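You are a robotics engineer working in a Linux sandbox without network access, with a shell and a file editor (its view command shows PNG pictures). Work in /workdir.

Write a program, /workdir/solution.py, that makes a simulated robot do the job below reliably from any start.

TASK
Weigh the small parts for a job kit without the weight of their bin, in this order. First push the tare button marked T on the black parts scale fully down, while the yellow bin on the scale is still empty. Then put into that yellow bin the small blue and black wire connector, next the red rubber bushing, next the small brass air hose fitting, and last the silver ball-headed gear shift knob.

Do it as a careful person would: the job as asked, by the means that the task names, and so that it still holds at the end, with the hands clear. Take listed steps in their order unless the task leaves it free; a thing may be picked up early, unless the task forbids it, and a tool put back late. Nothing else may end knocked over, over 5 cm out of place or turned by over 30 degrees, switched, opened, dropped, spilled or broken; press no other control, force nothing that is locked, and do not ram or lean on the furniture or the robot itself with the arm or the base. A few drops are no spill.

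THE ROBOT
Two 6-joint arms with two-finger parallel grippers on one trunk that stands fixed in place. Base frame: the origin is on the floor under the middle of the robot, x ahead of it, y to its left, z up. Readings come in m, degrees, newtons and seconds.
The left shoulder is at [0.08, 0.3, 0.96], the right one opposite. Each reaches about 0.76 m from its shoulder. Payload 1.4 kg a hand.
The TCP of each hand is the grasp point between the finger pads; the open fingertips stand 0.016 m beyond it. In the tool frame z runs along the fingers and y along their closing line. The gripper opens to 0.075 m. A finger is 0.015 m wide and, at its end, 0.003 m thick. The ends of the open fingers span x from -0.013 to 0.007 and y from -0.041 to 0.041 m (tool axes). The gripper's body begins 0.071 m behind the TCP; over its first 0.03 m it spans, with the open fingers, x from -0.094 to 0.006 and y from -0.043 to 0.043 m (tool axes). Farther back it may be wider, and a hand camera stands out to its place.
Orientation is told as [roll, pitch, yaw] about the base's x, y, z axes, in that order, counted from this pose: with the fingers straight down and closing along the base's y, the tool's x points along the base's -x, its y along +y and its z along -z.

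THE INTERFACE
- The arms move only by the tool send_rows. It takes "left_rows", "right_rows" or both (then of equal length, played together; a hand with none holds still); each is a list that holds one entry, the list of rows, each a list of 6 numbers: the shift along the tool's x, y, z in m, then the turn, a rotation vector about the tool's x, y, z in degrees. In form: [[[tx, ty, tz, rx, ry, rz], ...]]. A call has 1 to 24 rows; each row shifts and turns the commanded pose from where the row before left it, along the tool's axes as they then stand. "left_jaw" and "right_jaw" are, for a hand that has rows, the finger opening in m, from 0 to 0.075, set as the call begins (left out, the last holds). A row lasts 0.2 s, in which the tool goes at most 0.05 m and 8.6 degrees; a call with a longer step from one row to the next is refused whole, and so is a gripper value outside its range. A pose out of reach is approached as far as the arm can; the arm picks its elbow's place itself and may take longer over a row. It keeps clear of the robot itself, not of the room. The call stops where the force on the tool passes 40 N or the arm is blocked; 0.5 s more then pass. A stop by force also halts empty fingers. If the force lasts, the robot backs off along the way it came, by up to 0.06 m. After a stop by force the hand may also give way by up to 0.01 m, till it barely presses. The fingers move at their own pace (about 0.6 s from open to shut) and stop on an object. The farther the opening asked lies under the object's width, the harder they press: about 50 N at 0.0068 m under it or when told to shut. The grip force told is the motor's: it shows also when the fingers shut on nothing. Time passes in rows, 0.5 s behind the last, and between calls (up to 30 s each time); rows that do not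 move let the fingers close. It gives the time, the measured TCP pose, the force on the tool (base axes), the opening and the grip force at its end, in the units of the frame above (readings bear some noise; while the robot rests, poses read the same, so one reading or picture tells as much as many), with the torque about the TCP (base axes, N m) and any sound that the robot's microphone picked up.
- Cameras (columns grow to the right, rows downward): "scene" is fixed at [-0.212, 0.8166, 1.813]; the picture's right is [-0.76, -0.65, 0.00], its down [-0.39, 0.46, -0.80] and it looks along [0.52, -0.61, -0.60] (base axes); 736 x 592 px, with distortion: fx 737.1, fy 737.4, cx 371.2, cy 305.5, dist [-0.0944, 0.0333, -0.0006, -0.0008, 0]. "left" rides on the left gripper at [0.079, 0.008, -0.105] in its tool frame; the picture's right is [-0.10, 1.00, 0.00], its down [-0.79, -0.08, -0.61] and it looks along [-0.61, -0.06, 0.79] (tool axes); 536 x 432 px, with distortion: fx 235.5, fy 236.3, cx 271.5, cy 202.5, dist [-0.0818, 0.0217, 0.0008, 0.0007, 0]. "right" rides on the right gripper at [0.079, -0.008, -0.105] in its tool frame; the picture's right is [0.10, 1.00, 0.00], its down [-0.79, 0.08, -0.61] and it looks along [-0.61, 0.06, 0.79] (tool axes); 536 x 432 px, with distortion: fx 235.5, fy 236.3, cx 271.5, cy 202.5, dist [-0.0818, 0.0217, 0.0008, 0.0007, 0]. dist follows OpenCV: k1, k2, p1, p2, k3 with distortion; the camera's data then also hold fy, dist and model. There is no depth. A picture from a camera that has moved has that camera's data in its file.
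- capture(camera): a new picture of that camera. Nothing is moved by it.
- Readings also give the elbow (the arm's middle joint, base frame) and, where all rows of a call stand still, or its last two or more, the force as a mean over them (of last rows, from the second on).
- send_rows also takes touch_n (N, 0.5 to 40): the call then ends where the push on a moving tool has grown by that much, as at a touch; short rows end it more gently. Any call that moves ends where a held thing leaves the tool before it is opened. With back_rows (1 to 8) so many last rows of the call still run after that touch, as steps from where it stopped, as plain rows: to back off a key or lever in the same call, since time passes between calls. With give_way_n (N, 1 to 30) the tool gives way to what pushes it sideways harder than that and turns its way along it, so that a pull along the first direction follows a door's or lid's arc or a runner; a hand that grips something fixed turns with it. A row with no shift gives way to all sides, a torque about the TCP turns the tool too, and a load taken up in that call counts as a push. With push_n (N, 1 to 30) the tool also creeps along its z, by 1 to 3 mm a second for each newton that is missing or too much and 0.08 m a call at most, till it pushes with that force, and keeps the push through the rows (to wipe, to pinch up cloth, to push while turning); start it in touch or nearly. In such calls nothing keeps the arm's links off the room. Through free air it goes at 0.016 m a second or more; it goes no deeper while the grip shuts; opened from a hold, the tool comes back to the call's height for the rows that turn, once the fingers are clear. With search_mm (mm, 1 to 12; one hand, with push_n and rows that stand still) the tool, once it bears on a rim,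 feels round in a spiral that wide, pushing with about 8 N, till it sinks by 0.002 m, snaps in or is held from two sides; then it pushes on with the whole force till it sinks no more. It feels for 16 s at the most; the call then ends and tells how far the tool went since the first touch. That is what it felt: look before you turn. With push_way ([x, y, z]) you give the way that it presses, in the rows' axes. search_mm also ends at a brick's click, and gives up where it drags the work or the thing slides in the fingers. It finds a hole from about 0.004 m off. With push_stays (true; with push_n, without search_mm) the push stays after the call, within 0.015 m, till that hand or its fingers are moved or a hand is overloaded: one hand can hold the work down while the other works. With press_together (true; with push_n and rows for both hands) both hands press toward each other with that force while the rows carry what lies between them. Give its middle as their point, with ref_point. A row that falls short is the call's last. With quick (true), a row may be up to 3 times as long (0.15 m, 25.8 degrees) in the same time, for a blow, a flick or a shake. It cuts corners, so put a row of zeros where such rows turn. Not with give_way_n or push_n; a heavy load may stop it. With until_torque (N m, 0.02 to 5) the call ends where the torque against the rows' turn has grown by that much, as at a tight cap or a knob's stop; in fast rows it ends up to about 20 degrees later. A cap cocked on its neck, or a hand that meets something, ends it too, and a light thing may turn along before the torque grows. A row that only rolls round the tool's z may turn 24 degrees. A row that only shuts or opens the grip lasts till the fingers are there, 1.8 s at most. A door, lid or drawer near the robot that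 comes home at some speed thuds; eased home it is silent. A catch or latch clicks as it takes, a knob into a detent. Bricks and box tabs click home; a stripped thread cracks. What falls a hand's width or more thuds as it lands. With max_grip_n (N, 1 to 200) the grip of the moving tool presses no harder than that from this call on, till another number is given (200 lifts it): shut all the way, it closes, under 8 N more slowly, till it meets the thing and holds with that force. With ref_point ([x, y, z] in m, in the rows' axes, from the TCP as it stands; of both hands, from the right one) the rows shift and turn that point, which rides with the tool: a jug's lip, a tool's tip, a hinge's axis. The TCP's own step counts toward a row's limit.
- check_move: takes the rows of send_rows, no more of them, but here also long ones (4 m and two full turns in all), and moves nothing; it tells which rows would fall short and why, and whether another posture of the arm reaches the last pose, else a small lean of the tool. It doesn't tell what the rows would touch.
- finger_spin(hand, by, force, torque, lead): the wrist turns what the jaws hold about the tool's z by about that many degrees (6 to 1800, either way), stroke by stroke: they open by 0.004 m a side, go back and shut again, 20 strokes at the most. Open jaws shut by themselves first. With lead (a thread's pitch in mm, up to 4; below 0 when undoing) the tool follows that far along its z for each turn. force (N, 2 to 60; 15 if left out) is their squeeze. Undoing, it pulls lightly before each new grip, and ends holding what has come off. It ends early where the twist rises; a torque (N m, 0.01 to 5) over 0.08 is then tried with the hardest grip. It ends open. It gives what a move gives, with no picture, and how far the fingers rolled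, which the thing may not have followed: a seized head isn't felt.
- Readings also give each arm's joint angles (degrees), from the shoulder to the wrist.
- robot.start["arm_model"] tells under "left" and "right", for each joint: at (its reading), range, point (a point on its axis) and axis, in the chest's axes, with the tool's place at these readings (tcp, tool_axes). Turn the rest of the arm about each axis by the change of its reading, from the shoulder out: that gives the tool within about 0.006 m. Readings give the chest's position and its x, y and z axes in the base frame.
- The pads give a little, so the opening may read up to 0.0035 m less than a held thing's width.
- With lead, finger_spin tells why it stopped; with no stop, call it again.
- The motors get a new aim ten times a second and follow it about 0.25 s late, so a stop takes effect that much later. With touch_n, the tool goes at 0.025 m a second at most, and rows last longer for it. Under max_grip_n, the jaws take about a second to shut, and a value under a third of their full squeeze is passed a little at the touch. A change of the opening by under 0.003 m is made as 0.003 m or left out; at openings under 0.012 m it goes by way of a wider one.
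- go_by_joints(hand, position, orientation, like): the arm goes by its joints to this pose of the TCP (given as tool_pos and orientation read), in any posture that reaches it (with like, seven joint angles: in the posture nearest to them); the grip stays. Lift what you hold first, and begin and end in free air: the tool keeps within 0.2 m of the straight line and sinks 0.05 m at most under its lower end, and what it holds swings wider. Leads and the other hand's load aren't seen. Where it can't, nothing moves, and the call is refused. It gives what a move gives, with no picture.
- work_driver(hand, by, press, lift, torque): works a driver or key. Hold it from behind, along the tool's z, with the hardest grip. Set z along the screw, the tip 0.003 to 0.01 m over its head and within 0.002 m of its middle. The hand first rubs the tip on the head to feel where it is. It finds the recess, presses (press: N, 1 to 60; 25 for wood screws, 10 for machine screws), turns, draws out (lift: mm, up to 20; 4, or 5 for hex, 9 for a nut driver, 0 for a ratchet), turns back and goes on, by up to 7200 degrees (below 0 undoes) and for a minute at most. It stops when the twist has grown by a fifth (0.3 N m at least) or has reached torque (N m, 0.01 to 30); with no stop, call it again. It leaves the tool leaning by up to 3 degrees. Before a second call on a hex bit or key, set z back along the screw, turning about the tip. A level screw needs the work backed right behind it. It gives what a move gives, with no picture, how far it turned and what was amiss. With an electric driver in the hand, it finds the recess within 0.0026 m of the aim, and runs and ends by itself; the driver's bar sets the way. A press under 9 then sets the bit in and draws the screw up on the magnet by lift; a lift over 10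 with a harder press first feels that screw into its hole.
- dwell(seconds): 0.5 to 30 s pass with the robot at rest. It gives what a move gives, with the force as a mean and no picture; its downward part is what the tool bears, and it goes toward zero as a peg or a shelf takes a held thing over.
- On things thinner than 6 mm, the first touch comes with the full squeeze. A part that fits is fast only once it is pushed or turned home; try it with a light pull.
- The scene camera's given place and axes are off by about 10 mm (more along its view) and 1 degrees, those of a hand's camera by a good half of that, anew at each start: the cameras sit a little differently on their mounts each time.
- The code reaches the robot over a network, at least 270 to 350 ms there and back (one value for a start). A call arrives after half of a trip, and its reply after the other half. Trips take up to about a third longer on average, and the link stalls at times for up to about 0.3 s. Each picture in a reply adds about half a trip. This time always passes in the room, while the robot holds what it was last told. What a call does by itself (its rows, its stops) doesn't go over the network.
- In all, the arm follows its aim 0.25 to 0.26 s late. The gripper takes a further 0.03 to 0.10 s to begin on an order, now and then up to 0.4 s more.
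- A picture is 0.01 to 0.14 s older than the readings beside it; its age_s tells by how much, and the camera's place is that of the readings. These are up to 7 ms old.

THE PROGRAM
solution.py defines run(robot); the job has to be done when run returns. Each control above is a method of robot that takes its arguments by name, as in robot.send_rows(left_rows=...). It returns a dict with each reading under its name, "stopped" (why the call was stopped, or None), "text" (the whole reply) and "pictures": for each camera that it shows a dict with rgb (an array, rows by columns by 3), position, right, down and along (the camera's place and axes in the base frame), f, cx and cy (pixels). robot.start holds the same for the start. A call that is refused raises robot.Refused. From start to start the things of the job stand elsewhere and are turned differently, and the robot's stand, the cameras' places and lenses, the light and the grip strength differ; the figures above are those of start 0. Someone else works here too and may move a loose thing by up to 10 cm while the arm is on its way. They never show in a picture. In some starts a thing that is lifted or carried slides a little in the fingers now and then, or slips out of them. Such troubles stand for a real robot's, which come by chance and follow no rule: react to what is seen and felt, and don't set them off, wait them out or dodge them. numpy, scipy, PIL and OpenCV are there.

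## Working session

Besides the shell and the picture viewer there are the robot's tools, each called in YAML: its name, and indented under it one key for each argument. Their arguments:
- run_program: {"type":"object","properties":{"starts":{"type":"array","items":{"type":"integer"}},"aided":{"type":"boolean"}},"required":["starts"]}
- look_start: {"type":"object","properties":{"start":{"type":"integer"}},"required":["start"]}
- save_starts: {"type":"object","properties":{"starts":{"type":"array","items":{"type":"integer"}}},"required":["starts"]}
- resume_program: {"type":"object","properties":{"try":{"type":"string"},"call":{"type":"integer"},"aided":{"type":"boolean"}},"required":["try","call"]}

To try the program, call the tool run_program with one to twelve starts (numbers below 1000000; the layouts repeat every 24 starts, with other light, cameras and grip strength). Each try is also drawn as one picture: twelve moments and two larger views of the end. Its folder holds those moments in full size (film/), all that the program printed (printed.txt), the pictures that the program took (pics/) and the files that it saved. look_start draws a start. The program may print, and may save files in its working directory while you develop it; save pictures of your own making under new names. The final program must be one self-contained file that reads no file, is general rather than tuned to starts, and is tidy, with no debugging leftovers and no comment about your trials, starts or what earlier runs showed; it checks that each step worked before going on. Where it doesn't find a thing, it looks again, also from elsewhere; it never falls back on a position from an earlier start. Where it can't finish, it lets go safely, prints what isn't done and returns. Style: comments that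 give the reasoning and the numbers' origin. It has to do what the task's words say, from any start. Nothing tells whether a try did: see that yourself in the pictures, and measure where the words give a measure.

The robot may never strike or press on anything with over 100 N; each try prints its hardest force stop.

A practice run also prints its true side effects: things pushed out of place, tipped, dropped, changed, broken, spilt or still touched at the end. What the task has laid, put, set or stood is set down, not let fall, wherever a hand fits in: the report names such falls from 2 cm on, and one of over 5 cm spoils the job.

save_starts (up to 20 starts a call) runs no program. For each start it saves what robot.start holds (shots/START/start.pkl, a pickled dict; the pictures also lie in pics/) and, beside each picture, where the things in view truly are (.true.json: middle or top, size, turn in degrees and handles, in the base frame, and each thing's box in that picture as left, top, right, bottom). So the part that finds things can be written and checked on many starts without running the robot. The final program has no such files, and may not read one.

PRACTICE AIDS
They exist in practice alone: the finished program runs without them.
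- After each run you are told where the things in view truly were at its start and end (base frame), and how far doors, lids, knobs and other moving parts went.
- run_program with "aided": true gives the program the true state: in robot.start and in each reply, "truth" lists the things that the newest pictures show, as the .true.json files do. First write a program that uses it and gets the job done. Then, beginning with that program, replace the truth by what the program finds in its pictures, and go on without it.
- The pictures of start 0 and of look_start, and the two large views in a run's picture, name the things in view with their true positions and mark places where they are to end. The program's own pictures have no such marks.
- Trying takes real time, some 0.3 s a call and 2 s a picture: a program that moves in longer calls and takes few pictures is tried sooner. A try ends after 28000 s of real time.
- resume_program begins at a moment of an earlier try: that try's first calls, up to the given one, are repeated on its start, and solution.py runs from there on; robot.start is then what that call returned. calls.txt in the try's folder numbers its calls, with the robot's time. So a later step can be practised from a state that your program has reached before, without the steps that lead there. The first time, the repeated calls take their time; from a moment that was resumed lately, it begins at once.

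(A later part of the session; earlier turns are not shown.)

View /workdir/pics/a.png

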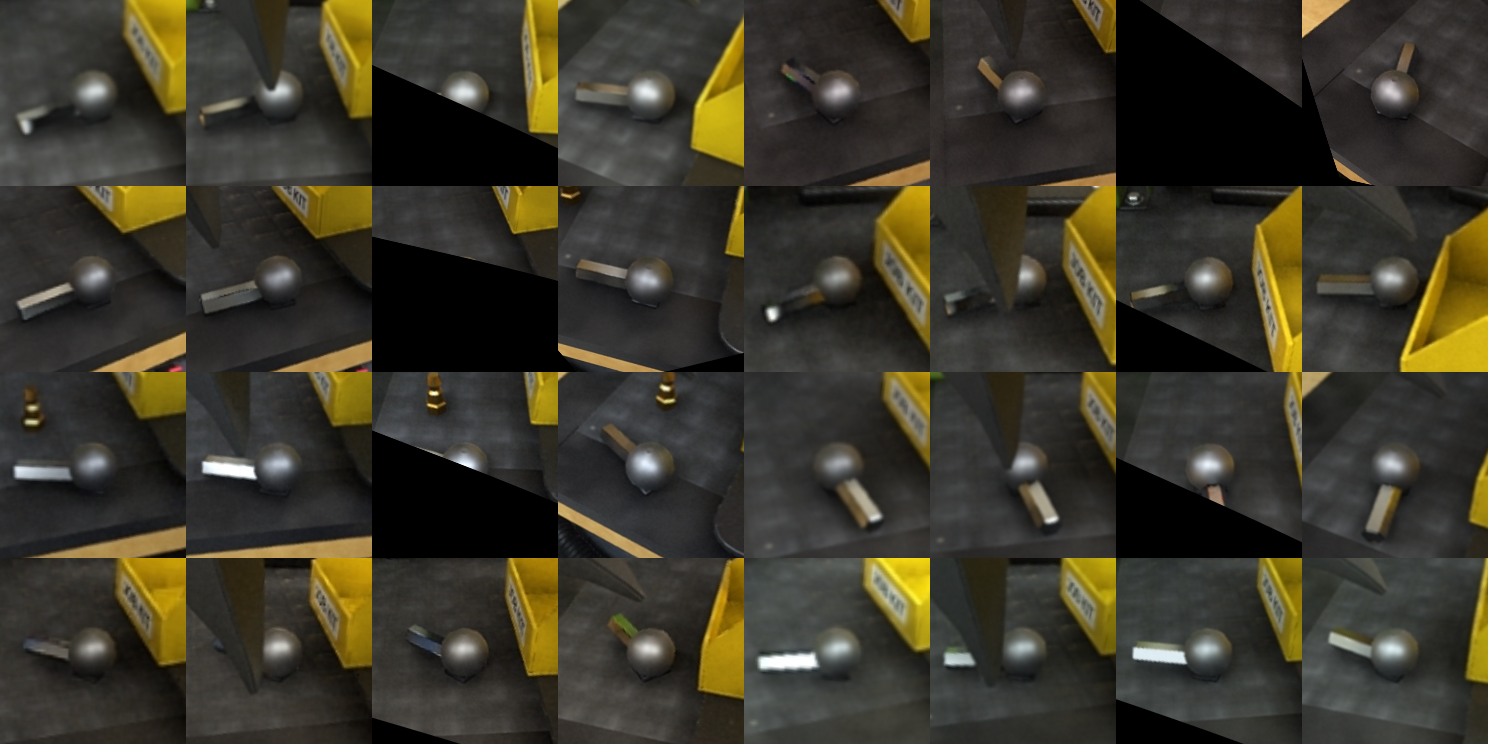

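```bash
cd /workdir && ls && wc -l src/* dev/*.py
```

```text
dev
pics
runs
shots
solution.py
src
start0
tab.py
    9 src/00_head.py
  130 src/10_geometry.py
  175 src/20_arm_model.py
  201 src/30_bin.py
   75 src/40_parts.py
  205 src/60_planning.py
   12 dev/cam.py
   17 dev/data.py
   30 dev/e1.py
   28 dev/e2.py
   42 dev/e3.py
   59 dev/f1.py
   41 dev/g1.py
   16 dev/g2.py
    9 dev/g3.py
   45 dev/kin.py
   15 dev/mont.py
   60 dev/sfm.py
   24 dev/t1.py
   29 dev/t2.py
   14 dev/views.py
   12 dev/ws.py
 1248 total
```

```bash
cd /workdir && cat src/00_head.py src/10_geometry.py src/20_arm_model.py
```

```text
from collections import namedtuple
from itertools import product

import cv2
import numpy as np
from scipy import ndimage
from scipy.optimize import least_squares, minimize
from scipy.spatial import ConvexHull
from scipy.spatial.transform import Rotation

# ------------------------------------------------------------------ geometry

# Tool axes with the fingers straight down, from which orientations are told.
FINGERS_DOWN = np.diag([-1.0, 1.0, -1.0])
UP = np.array([0.0, 0.0, 1.0])


def turn(vector):
    """Rotation matrix of a rotation vector in radians."""
    return cv2.Rodrigues(np.asarray(vector, float))[0]


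def turn_vector(matrix):
    return Rotation.from_matrix(matrix).as_rotvec()


def pose(rotation, position):
    result = np.eye(4)
    result[:3, :3], result[:3, 3] = rotation, position
    return result


def flat_pose(x, y, z, yaw):
    return pose(turn([0, 0, yaw]), [x, y, z])


def shifted(frame, shift):
    return pose(frame[:3, :3], frame[:3, 3] + shift)


def nudged(frame, twist):
    """A frame shifted by twist[:3] and turned in place by twist[3:]."""
    return pose(turn(twist[3:]) @ frame[:3, :3], frame[:3, 3] + twist[:3])


def twist_between(start, end):
    return np.r_[end[:3, 3] - start[:3, 3],
                 turn_vector(end[:3, :3] @ start[:3, :3].T)]


def out_of(frame, points):
    """Points given in a frame, expressed in that frame's parent."""
    return np.asarray(points, float) @ frame[:3, :3].T + frame[:3, 3]


def into(frame, points):
    return (np.asarray(points, float) - frame[:3, 3]) @ frame[:3, :3]


def unit(vectors):
    return vectors / (np.linalg.norm(vectors, axis=-1, keepdims=True) + 1e-12)


def grid(*axes):
    return np.stack(np.meshgrid(*axes, indexing="ij"), -1).reshape(-1, len(axes))


def hand_axes(heading, tilt, roll):
    """Tool axes, from degrees: the fingers lean by tilt from straight down
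    toward the compass heading, and the hand is rolled about them."""
    heading, tilt, roll = np.radians([heading, tilt, roll])
    return (turn([0, 0, heading]) @ turn([0, -tilt, 0]) @ FINGERS_DOWN
            @ turn([0, 0, roll]))


class Picture:
    """A picture with its lens; frame is the camera's pose."""

    def __init__(self, data):
        self.rgb = np.ascontiguousarray(data["rgb"], dtype=np.uint8)
        self.size = np.array(self.rgb.shape[1::-1])
        self.focal = np.array([data["f"], data.get("fy", data["f"])])
        self.centre = np.array([data["cx"], data["cy"]])
        self.dist = np.array(data.get("dist", np.zeros(5)), float)
        axes = np.c_[data["right"], data["down"], data["along"]]
        self.frame = pose(Rotation.from_matrix(axes).as_matrix(), data["position"])
        self.hidden = np.zeros(self.rgb.shape[:2], np.uint8)  # by the hand

    def pixels(self, local):
        """Pixels of points given in the camera's own frame."""
        flat = local[..., :2] / np.maximum(local[..., 2:], 1e-3)
        x, y = np.moveaxis(np.clip(flat, -3, 3), -1, 0)
        k1, k2, p1, p2, k3 = self.dist
        r2 = x * x + y * y
        radial = 1 + r2 * (k1 + r2 * (k2 + r2 * k3))
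        bent = np.stack([x * radial + 2 * p1 * x * y + p2 * (r2 + 2 * x * x),
                         y * radial + 2 * p2 * x * y + p1 * (r2 + 2 * y * y)], -1)
        return bent * self.focal + self.centre

    def project(self, points):
        return self.pixels(into(self.frame, points))

    def rays(self, pixels):
        lens = np.array([[self.focal[0], 0, self.centre[0]],
                         [0, self.focal[1], self.centre[1]], [0, 0, 1]])
        flat = cv2.undistortPoints(np.asarray(pixels, float).reshape(-1, 1, 2),
                                   lens, self.dist)[:, 0]
        return unit(np.c_[flat, np.ones(len(flat))]) @ self.frame[:3, :3].T

    def on_level(self, pixels, height):
        """Where the pixels' rays meet a level plane."""
        rays, eye = self.rays(pixels), self.frame[:3, 3]
        return eye + rays * (height - eye[2]) / np.minimum(rays[:, 2:], -1e-3)

    def shows(self, pixels, border=2):
        inside = np.all((pixels > border) & (pixels < self.size - 1 - border), -1)
        return inside & (sample(self.hidden, pixels, order=0) == 0)


def sample(image, pixels, order=1):
    return ndimage.map_coordinates(image, [pixels[..., 1], pixels[..., 0]],
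                                   order=order, mode="nearest")


def find_edges(image, pixels, normals, reach):
    """Offset and size of the steepest fall of an image along each normal."""
    steps = np.arange(-reach - 1, reach + 1.01, 0.25)
    profile = sample(image, pixels[:, None] + steps[:, None] * normals[:, None])
    fall = ndimage.gaussian_filter1d(profile[:, :-8] - profile[:, 8:], 2, axis=1)
    best = fall.argmax(1)
    inner = (best > 0) & (best < fall.shape[1] - 1)
    return steps[4:-4][best], fall.max(1) * inner


def slopes(function, values, step=1e-5):
    """A function's value and its Jacobian (last axis) by finite differences."""
    here = function(values)
    return here, np.stack([(function(values + step * axis) - here) / step
                           for axis in np.eye(len(values))], -1)

# ------------------------------------------------------------ the arm's build

class Chain:
    """Closed-form kinematics, with lengths and ranges from the arm model.

    A vertical axis turns a plane that holds three parallel joints; the last two
    axes meet in one point of that plane, the wrist.
    """

    def __init__(self, start, side):
        model, real = start["arm_model"][side], [0, 1, 3, 4, 5, 6]
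        chest = np.array(start["chest position"])
        points = np.array(model["point"])[real] + chest
        axes = unit(np.array(model["axis"])[real])
        tool = pose(np.array(model["tool_axes"]).T, np.array(model["tcp"]) + chest)
        wrist = points[5] + axes[5] * ((points[4] - points[5]) @ axes[5])
        self.root = np.r_[points[0][:2], points[1][2]]
        self.lengths = np.linalg.norm(
            np.diff([self.root, *points[1:4], wrist], axis=0), axis=1)
        self.wrist = into(tool, wrist)
        angles, _, own_axes = self.solve(tool[:3, :3], tool[:3, 3])
        sense = np.sign((own_axes * axes).sum(1))[:, None]
        room = np.array(model["range"])[real] - np.array(model["at"])[real, None]
        self.limits = np.sort(angles[:, None] + sense * room, axis=1)
        # A nearly straight elbow gains no reach and moves in jerks.
        self.limits[2, 0] = 14

    def solve(self, rotation, position):
        """Joint angles (degrees), points and axes for one or many tool poses."""
        offset, upper, fore, link = self.lengths
        wrist = position + rotation @ self.wrist
        outward = unit((wrist - self.root) * [1, 1, 0])
        across = np.cross(UP, outward)
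        shoulder = self.root + offset * outward
        fingers = np.broadcast_to(rotation[..., 2], wrist.shape)
        aside = (fingers * across).sum(-1)
        link_way = unit(fingers - aside[..., None] * across)
        knuckle = wrist - link * link_way

        def lean(way):
            return np.arctan2((way * outward).sum(-1), way[..., 2])

        span = np.linalg.norm(knuckle - shoulder, axis=-1)
        bend = np.arccos(np.clip((span ** 2 - upper ** 2 - fore ** 2)
                                 / (2 * upper * fore), -1, 1))
        raised = lean(knuckle - shoulder) - np.arctan2(
            fore * np.sin(bend), upper + fore * np.cos(bend))
        elbow = shoulder + upper * (np.sin(raised)[..., None] * outward
                                    + np.cos(raised)[..., None] * UP)
        pitch = (lean(link_way) - raised - bend + np.pi) % (2 * np.pi) - np.pi
        hinge = np.cross(across, link_way)
        roll = np.arctan2(-(rotation[..., 1] * hinge).sum(-1),
                          (rotation[..., 0] * hinge).sum(-1))
        angles = [np.arctan2(outward[..., 1], outward[..., 0]), raised, bend,
                  pitch, np.arcsin(aside), roll]
        return (np.degrees(np.stack(angles, -1)),
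                np.stack([shoulder - offset * outward, shoulder, elbow, knuckle,
                          wrist, wrist], -2),
                np.stack([np.cross(outward, across), across, across, across,
                          -hinge, fingers], -2))

    def angles(self, tool):
        return self.solve(tool[:3, :3], tool[:3, 3])[0]

    def forward(self, angles):
        """The tool's pose at these joint angles."""
        swing, raised, bend, pitch, aside, roll = np.radians(angles)
        leans = np.r_[np.pi / 2, np.cumsum([raised, bend, pitch])]
        wrist = [self.lengths @ np.sin(leans), 0, self.lengths @ np.cos(leans)]
        rotation = (turn([0, 0, swing]) @ turn([0, leans[-1], 0])
                    @ turn([-aside, 0, 0]) @ turn([0, 0, roll]))
        return pose(rotation, self.root + turn([0, 0, swing]) @ wrist - rotation @ self.wrist)

    def lifted(self, tool, height):
        """The pose raised by the shoulder alone. The bench is at shoulder height,
        so this goes almost straight up, and it never leaves the arm's reach."""
        angles, points, _ = self.solve(tool[:3, :3], tool[:3, 3])
        angles[1] -= np.degrees(height / np.linalg.norm((tool[:3, 3] - points[1])[:2]))
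        return self.forward(angles)

    def room(self, rotation, position):
        """Degrees left to the nearest joint limit; below 0 is out of reach."""
        angles = self.solve(rotation, position)[0]
        return np.minimum(angles - self.limits[:, 0],
                          self.limits[:, 1] - angles).min(-1)


FULLY_OPEN = 0.075
FINGERTIP = np.array([0.0, 0.0, 0.016])
# Straight stretches of a finger's outline as the hand camera sees it, measured
# in its pictures: (x, distance from the pad, z) in tool axes at both ends, and
# whether the free side lies away from (+1) or toward (-1) the other finger.
FINGER_EDGES = [((0.006, 0.0030, 0.013), (0.006, 0.0066, -0.007), 1),
                ((0.006, 0.0085, -0.015), (0.006, 0.0210, -0.045), 1),
                ((-0.013, 0.0, 0.006), (-0.040, 0.0016, -0.024), -1)]
# Cross sections of the wedge-shaped finger: z, least x, greatest x, thickness.
FINGER_SECTIONS = np.array([[-0.071, -0.080, 0.007, 0.024],
                            [-0.050, -0.064, 0.007, 0.023],
                            [-0.011, -0.028, 0.007, 0.007],
                            [0.010, -0.010, 0.007, 0.0035],
                            [0.016, -0.005, 0.004, 0.002]])


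def finger_points(opening, sign, levels, across=2):
    """Points on both faces of one finger, in tool axes."""
    points = []
    for z in levels:
        low, high, thick = (np.interp(z, FINGER_SECTIONS[:, 0], column)
                            for column in FINGER_SECTIONS.T[1:])
        points.append(grid(np.linspace(low, high, across),
                           sign * (opening / 2 + np.array([0, thick])), [z]))
    return np.concatenate(points)


def hand_silhouette(picture, mount, opening):
    """Mask of the pixels that the hand covers in its own camera."""
    mask = np.zeros_like(picture.hidden)
    pieces = [finger_points(opening, sign, FINGER_SECTIONS[k:k + 2, 0])
              for sign in (-1, 1) for k in range(len(FINGER_SECTIONS) - 1)]
    pieces.append(grid([-0.09, 0.007], [-0.05, 0.05], [-0.056, -0.2]))
    for piece in pieces:
        corners = picture.pixels(into(mount, piece)).round().astype(np.int32)
        cv2.fillConvexPoly(mask, cv2.convexHull(corners), 1)
    return cv2.dilate(mask, np.ones((5, 5), np.uint8))


def finger_outline(picture, mount, opening):
    """Points of FINGER_EDGES, their pixels and normals toward the free side."""
    points, normals = [], []
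    for sign in (-1, 1):
        for first, last, free in FINGER_EDGES:
            line = (np.linspace(first, last, 12) + [0, opening / 2, 0]) * [1, sign, 1]
            along = np.gradient(picture.pixels(into(mount, line)), axis=0)
            normal = unit(along[:, ::-1] * [1, -1])
            points.append(line)
            normals.append(normal * np.sign(normal[:, :1]) * sign * free)
    points = np.concatenate(points)
    return points, picture.pixels(into(mount, points)), np.concatenate(normals)


def fit_mount(told, shots):
    """The camera's true pose in the tool frame, from (picture, opening) pairs
    that show the dark fingers before something brighter. Also gives the share of
    the outline that was found."""
    darkness = [-picture.rgb.max(2).astype(np.float32) for picture, _ in shots]
    # The mount is off by about 6 mm, so three times that is searched.
    shifts = grid(*[np.arange(-0.018, 0.0181, 0.002)] * 3)
    score = 0
    for (picture, opening), dark in zip(shots, darkness):
        points, _, normals = finger_outline(picture, told, opening)
        pixels = picture.pixels(into(told, points - shifts[:, None]))
        step = sample(dark, pixels - 3 * normals) - sample(dark, pixels + 3 * normals)
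        score = score + np.clip(step, -40, 40).mean(1)
    twist = np.r_[shifts[score.argmax()], 0, 0, 0]
    spread = np.array([0.006] * 3 + [0.007] * 3)
    for reach in (6, 3, 2):
        found = []
        for (picture, opening), dark in zip(shots, darkness):
            points, pixels, normals = finger_outline(picture, nudged(told, twist), opening)
            offset, fall = find_edges(dark, pixels, normals, reach)
            sure = fall > 15
            found.append((picture, points[sure], normals[sure],
                          (pixels + offset[:, None] * normals)[sure]))

        def misses(trial, found=found):
            mount = nudged(told, trial)
            return np.concatenate(
                [((picture.pixels(into(mount, points)) - seen) * normals).sum(1)
                 for picture, points, normals, seen in found] + [0.4 * trial / spread])

        fit = least_squares(misses, twist, loss="cauchy", f_scale=reach / 4, x_scale=spread)
        twist = fit.x
    share = (np.abs(fit.fun[:-6]) < 1).sum() / (len(points) * len(shots))
    return nudged(told, twist), share
```

```bash
cd /workdir && cat src/30_bin.py src/40_parts.py
```

```text
# ------------------------------------------------- the bin, used as a landmark

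# The bin's frame lies in the middle of its underside, with +y toward the front,
# which is half as high as the other walls; the side walls slope down to it.
BIN_HALF_WIDTH, BIN_HALF_LENGTH, BIN_HEIGHT = 0.0525, 0.09, 0.075
BIN_WALL, BIN_FRONT_HEIGHT, BIN_SLOPE_START = 0.003, 0.0375, 0.054
BIN_CORNERS = np.array([
    [x, y, z] for x in (-BIN_HALF_WIDTH, BIN_HALF_WIDTH) for y, z in [
        (-BIN_HALF_LENGTH, 0), (BIN_HALF_LENGTH, 0), (BIN_HALF_LENGTH, BIN_FRONT_HEIGHT),
        (BIN_SLOPE_START, BIN_HEIGHT), (-BIN_HALF_LENGTH, BIN_HEIGHT)]])
# Heights of the bench and of the scale's plate. Each hand measures its own
# height against the bin, so an error of a centimetre or two here cancels.
BENCH = 0.93
PLATE = BENCH + 0.018


def yellowness(rgb):
    """High on the bin; low on the mat, and on wood and paper, which hold blue."""
    red, green, blue = np.moveaxis(rgb.astype(np.float32), -1, 0)
    return np.minimum(red, 1.2 * green) - blue


def yellow_mask(rgb):
    hue, saturation, value = cv2.split(cv2.cvtColor(rgb, cv2.COLOR_RGB2HSV))
    return (hue >= 18) & (hue <= 33) & (saturation > 160) & (value > 70)


def silhouette_match(picture, evidence, bin_frame):
    """Sum of the evidence under the bin's outline, as a share of that area."""
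    hull = cv2.convexHull(picture.project(out_of(bin_frame, BIN_CORNERS)).astype(np.float32))
    mask = np.zeros_like(picture.hidden)
    cv2.fillConvexPoly(mask, (hull * 16).round().astype(np.int32), 1, shift=4)
    return cv2.mean(evidence, mask)[0] * cv2.countNonZero(mask), cv2.contourArea(hull)


def find_bin(picture):
    """The bin's pose from one picture, or None. Each broad yellow patch is tried;
    the bin is the one that its outline covers best from a place within reach."""
    # Opening by 9 pixels takes the yellow cord out.
    mask = cv2.morphologyEx(yellow_mask(picture.rgb).astype(np.uint8), cv2.MORPH_CLOSE,
                            np.ones((3, 3), np.uint8))
    mask = cv2.morphologyEx(mask, cv2.MORPH_OPEN, np.ones((9, 9), np.uint8))
    count, labels, stats, middles = cv2.connectedComponentsWithStats(mask)
    best, best_overlap = None, 0.7
    for label in range(1, count):
        area = stats[label, cv2.CC_STAT_AREA]
        x, y, _ = picture.on_level(middles[label], PLATE + BIN_HEIGHT / 2)[0]
        if area < 1200 or not (0.25 < x < 0.95 and abs(y) < 0.7):
            continue
        evidence = np.where(labels == label, 1, picture.hidden - 1.0).astype(np.float32)

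        def overlap(place, evidence=evidence, area=area):
            frame = flat_pose(place[0], place[1], PLATE, place[2])
            return silhouette_match(picture, evidence, frame)[0] / area

        starts = [np.array([x, y, yaw]) for yaw in np.radians(np.arange(-180, 180, 15))]
        first = max(starts, key=overlap)
        for start in (first, first + [0, 0, np.pi]):
            fit = minimize(lambda place: -overlap(place), start, method="Nelder-Mead", options={
                "initial_simplex": start + np.r_[[[0, 0, 0]], np.diag([0.01, 0.01, 0.1])],
                "xatol": 5e-4, "fatol": 1e-3})
            if -fit.fun > best_overlap:
                best, best_overlap = flat_pose(*fit.x[:2], PLATE, fit.x[2]), -fit.fun
    return best


def bin_outline(picture, bin_frame):
    """Points along the bin's outline, their pixels and outward normals."""
    corners = out_of(bin_frame, BIN_CORNERS)
    local = into(picture.frame, corners)
    # The hull is taken as seen toward the bin, which holds even if a corner
    # lies beside the lens.
    toward = unit(local.mean(0))
    sideways = unit(np.cross([0, 1, 0], toward))
    flat = local @ np.c_[sideways, np.cross(toward, sideways)] / np.maximum(
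        local @ toward, 1e-3)[:, None]
    order = ConvexHull(flat).vertices
    points, ways = [], []
    for first, last in zip(corners[order], corners[np.roll(order, -1)]):
        count = int(np.linalg.norm(last - first) / 0.004)
        points += list(np.linspace(first, last, count + 1)[1:-1])
        ways += [unit(last - first)] * (count - 1)
    points = np.array(points)
    pixels = picture.project(points)
    along = picture.project(points + 1e-4 * np.array(ways)) - pixels
    return points, pixels, unit(along[:, ::-1] * [1, -1])


class PoseFilter:
    """Kalman filter for the gap between a hand's read and true pose.

    "True" means relative to the bin as first located, which is all the job needs.
    The gap is modelled by its causes, so that what is learnt in one posture
    carries over to the next; every picture that shows the bin corrects it.
    """

    # Spreads before the first picture, in the order of the state.
    SPREAD = np.r_[
        np.radians([0.15, 0.15, 0.15, 0.25, 0.25, 0.3]),  # play in each joint
        np.radians([0.8, 0.8, 0.8, 1.5, 1.5, 1.5]),  # zero of each joint
        np.radians([1.5, 1.5, 3.0]),  # sag of the lifting joints per metre of lever
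        [0.003] * 3, np.radians([2.0] * 3),  # seat of the hand on the wrist
        [0.015, 0.015, 0.006], np.radians([0.3, 0.3, 2.0]),  # pose of the bin
        0.5]  # pixels by which blur widens a bright outline
    PLAY, BIN_SLIDE = slice(0, 6), [21, 22, 26]

    def __init__(self, chain, bin_frame):
        self.chain, self.bin_frame = chain, bin_frame
        self.state = np.zeros(len(self.SPREAD))
        self.covariance = np.diag(self.SPREAD ** 2)

    def effects(self, read):
        """The twist of the tool that each entry of the state causes, for one
        read pose or a stack of them."""
        rotation, tcp = read[..., :3, :3], read[..., None, :3, 3]
        _, points, axes = self.chain.solve(rotation, tcp[..., 0, :])
        levers = np.linalg.norm((points[..., 4:5, :] - points)[..., :2], axis=-1, keepdims=True)
        tool_axes, base_axes = rotation.swapaxes(-1, -2), np.eye(3) + 0 * rotation

        def about(ways, centre):
            return np.concatenate([np.cross(ways, tcp - centre), ways], -1)

        def along(ways):
            return np.concatenate([ways, 0 * ways], -1)

        joints = about(axes, points)
        return np.concatenate(
            [joints, joints, (joints * levers)[..., 1:4, :],
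             along(tool_axes), about(tool_axes, tcp),
             along(base_axes), about(base_axes, self.bin_frame[:3, 3]),
             0 * joints[..., :1, :]], -2).swapaxes(-1, -2)

    def true(self, read):
        return nudged(read, self.effects(read) @ self.state)

    def to_read(self, true):
        """The reading at which the hand truly has this pose."""
        read = true
        for _ in range(3):
            read = nudged(true, -self.effects(read) @ self.state)
        return read

    def doubt_bin(self):
        """Allow for the bin having been nudged on the scale."""
        self.covariance[self.BIN_SLIDE, self.BIN_SLIDE] += np.array([0.002, 0.002, 0.015]) ** 2

    def correct(self, picture, read, mount):
        """Fit the bin's outline and give the picture its true camera pose.
        Tells how many points of the outline agree."""
        # The play is taken up anew by every move.
        self.state[self.PLAY] = self.covariance[self.PLAY] = self.covariance[:, self.PLAY] = 0
        self.covariance[self.PLAY, self.PLAY] = np.diag(self.SPREAD[self.PLAY] ** 2)
        # Only seven mixtures of the state show: the twist and the widening.
        shown = np.r_[self.effects(read), np.eye(len(self.state))[-1:]]
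        expected, doubt = shown @ self.state, shown @ self.covariance @ shown.T
        fit = self.fit_outline(picture, lambda twist: nudged(read, twist) @ mount,
                               expected, doubt)
        agreeing = 0
        if fit is not None:
            found, left_doubt, agreeing = fit
            gain = self.covariance @ shown.T @ np.linalg.inv(doubt)
            self.state += gain @ (found - expected)
            self.covariance += gain @ (left_doubt - doubt) @ gain.T
        picture.frame = self.true(read) @ mount
        return agreeing

    def fit_outline(self, picture, camera_at, expected, doubt):
        yellow = yellowness(picture.rgb)
        mask = cv2.GaussianBlur(yellow_mask(picture.rgb).astype(np.float32), (0, 0), 1.0)
        found, weight = expected.copy(), np.linalg.inv(doubt)
        # The clean mask guides the wide search; the plain colour has the finer edge.
        for image, least, reach in ([(mask, 0.3, reach) for reach in (40, 25, 15, 8, 5)]
                                    + [(yellow, 15, 3), (yellow, 15, 2)]):
            picture.frame = camera_at(found[:6])
            points, pixels, normals = bin_outline(picture, self.bin_frame)
            offset, fall = find_edges(image, pixels, normals, reach)
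            seen = pixels + offset[:, None] * normals
            in_view = picture.shows(pixels, 4)
            sure = (in_view & (fall > least) & picture.shows(seen + 2 * normals)
                    & (sample(mask, seen - 3 * normals) > 0.5))
            if sure.sum() < 15:
                return None
            points, normals, seen = points[sure], normals[sure], seen[sure]

            def misses(trial, points=points, normals=normals, seen=seen):
                pixels = picture.pixels(into(camera_at(trial[:6]), points))
                return ((pixels - seen) * normals).sum(1) + trial[6]

            for _ in range(3):
                miss, slope = slopes(misses, found)
                # Neighbours along an edge err alike, so each counts as good to
                # half the reach only; far outliers count hardly at all.
                trust = 1 / (1 + (3 * miss / reach) ** 2) / (reach / 2) ** 2
                information = weight + slope.T @ (trust[:, None] * slope)
                found -= np.linalg.solve(
                    information, slope.T @ (trust * miss) + weight @ (found - expected))
        agreeing = (np.abs(misses(found)) < 1).sum()
        if agreeing < max(15, 0.55 * in_view.sum()):
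            return None
        return found, np.linalg.inv(information), agreeing

# ----------------------------------------------------------------- the parts

def block(xs, ys, zs):
    return grid(*(np.linspace(low, high, 2 + int((high - low) / 0.009))
                  for low, high in (xs, ys, zs)))


def rod(*rings):
    """Points of a round body, from (x, z, diameter) of its level cross sections."""
    angles = np.linspace(0, 2 * np.pi, 12, endpoint=False)
    return np.concatenate([np.c_[x + width / 2 * np.cos(angles), width / 2 * np.sin(angles),
                                 np.full(12, z)] for x, z, width in rings])


# A grip: the point between the pads, the part's width there, and a price for
# being less secure. The jaws close along `along` (flat faces) or square to
# `around` (round bodies); a ball has neither.
Grip = namedtuple("Grip", "point width price along around", defaults=(0.0, None, None))
# A kind of part: convex pieces, those of them that show its colour, the
# rotation vectors (degrees) of the ways it can lie, its grips, the height of its
# middle when lying, and the preferred spot along the bin.
Kind = namedtuple("Kind", "name pieces coloured rests grips low_middle spot")
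X_AXIS, Y_AXIS, Z_AXIS = np.eye(3)
BALL_RADIUS, BALL_HEIGHT, STEM_END = 0.016, 0.018, 0.056

# Sizes were measured in calibrated hand-camera pictures; z = 0 is the underside.
# The spots fill the bin from the back, so that the hand which comes in over the
# low front never has to pass over a part.
CONNECTOR = Kind(
    "wire connector",
    pieces=[block((-0.0255, -0.001), (-0.0085, 0.0085), (0, 0.011)),
            rod((0.018, 0.013, 0.0075), (0.020, 0.023, 0.0075), (0.022, 0.033, 0.0075)),
            block((-0.001, 0.023), (-0.01, 0.01), (0, 0.013))],
    coloured=2, rests=[(0, 0, 0), (90, 0, 0), (-90, 0, 0), (0, 155, 0)],
    grips=[Grip((0.004, 0, 0.007), 0.020, along=Y_AXIS),
           Grip((-0.001, 0, 0.007), 0.049, 0.6, along=X_AXIS),
           Grip((0.002, 0, 0.007), 0.013, 0.3, along=Z_AXIS),
           Grip((0.0205, 0, 0.025), 0.008, 1.2, around=Z_AXIS)],
    low_middle=0.012, spot=-0.06)
BUSHING = Kind(
    "rubber bushing",
    pieces=[rod((0, 0, 0.037), (0, 0.004, 0.037)),
            rod((0, 0.004, 0.032), (0, 0.015, 0.032), (0, 0.027, 0.032), (0, 0.027, 0.016))],
    coloured=2, rests=[(0, 0, 0), (180, 0, 0), (0, 96, 0)],
    grips=[Grip((0, 0, 0.015), 0.033, around=Z_AXIS),
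           Grip((0, 0, 0.021), 0.033, 0.3, around=Z_AXIS),
           Grip((0, 0, 0.0135), 0.027, 0.1, along=Z_AXIS)],
    low_middle=0.0135, spot=-0.025)
FITTING = Kind(
    "air fitting",
    pieces=[rod((0, 0, 0.0175), (0, 0.010, 0.0175)),
            rod((0, 0.010, 0.012), (0, 0.020, 0.012), (0, 0.030, 0.0105), (0, 0.038, 0.008))],
    coloured=2, rests=[(0, 0, 0), (0, 97, 0)],
    grips=[Grip((0, 0, 0.017), 0.012, around=Z_AXIS),
           Grip((0, 0, 0.026), 0.011, 0.4, around=Z_AXIS)],
    low_middle=0.012, spot=0.015)
KNOB = Kind(
    "shift knob",
    pieces=[rod(*[(0, BALL_HEIGHT + BALL_RADIUS * np.sin(angle), 2 * BALL_RADIUS * np.cos(angle))
                  for angle in np.radians([-75, -40, 0, 40, 75])]),
            block((0.015, STEM_END), (-0.004, 0.004), (0.003, 0.017)),
            block((-0.01, 0.01), (-0.01, 0.01), (0, 0.003))],
    coloured=0, rests=[(0, 0, 0)],
    grips=[Grip((0, 0, BALL_HEIGHT), 2 * BALL_RADIUS)],
    low_middle=0.015, spot=0.055)
JOB_ORDER = [CONNECTOR, BUSHING, FITTING, KNOB]


def body(kind):
    return np.concatenate(kind.pieces)


def middle(kind):
    return (body(kind).min(0) + body(kind).max(0)) / 2
```

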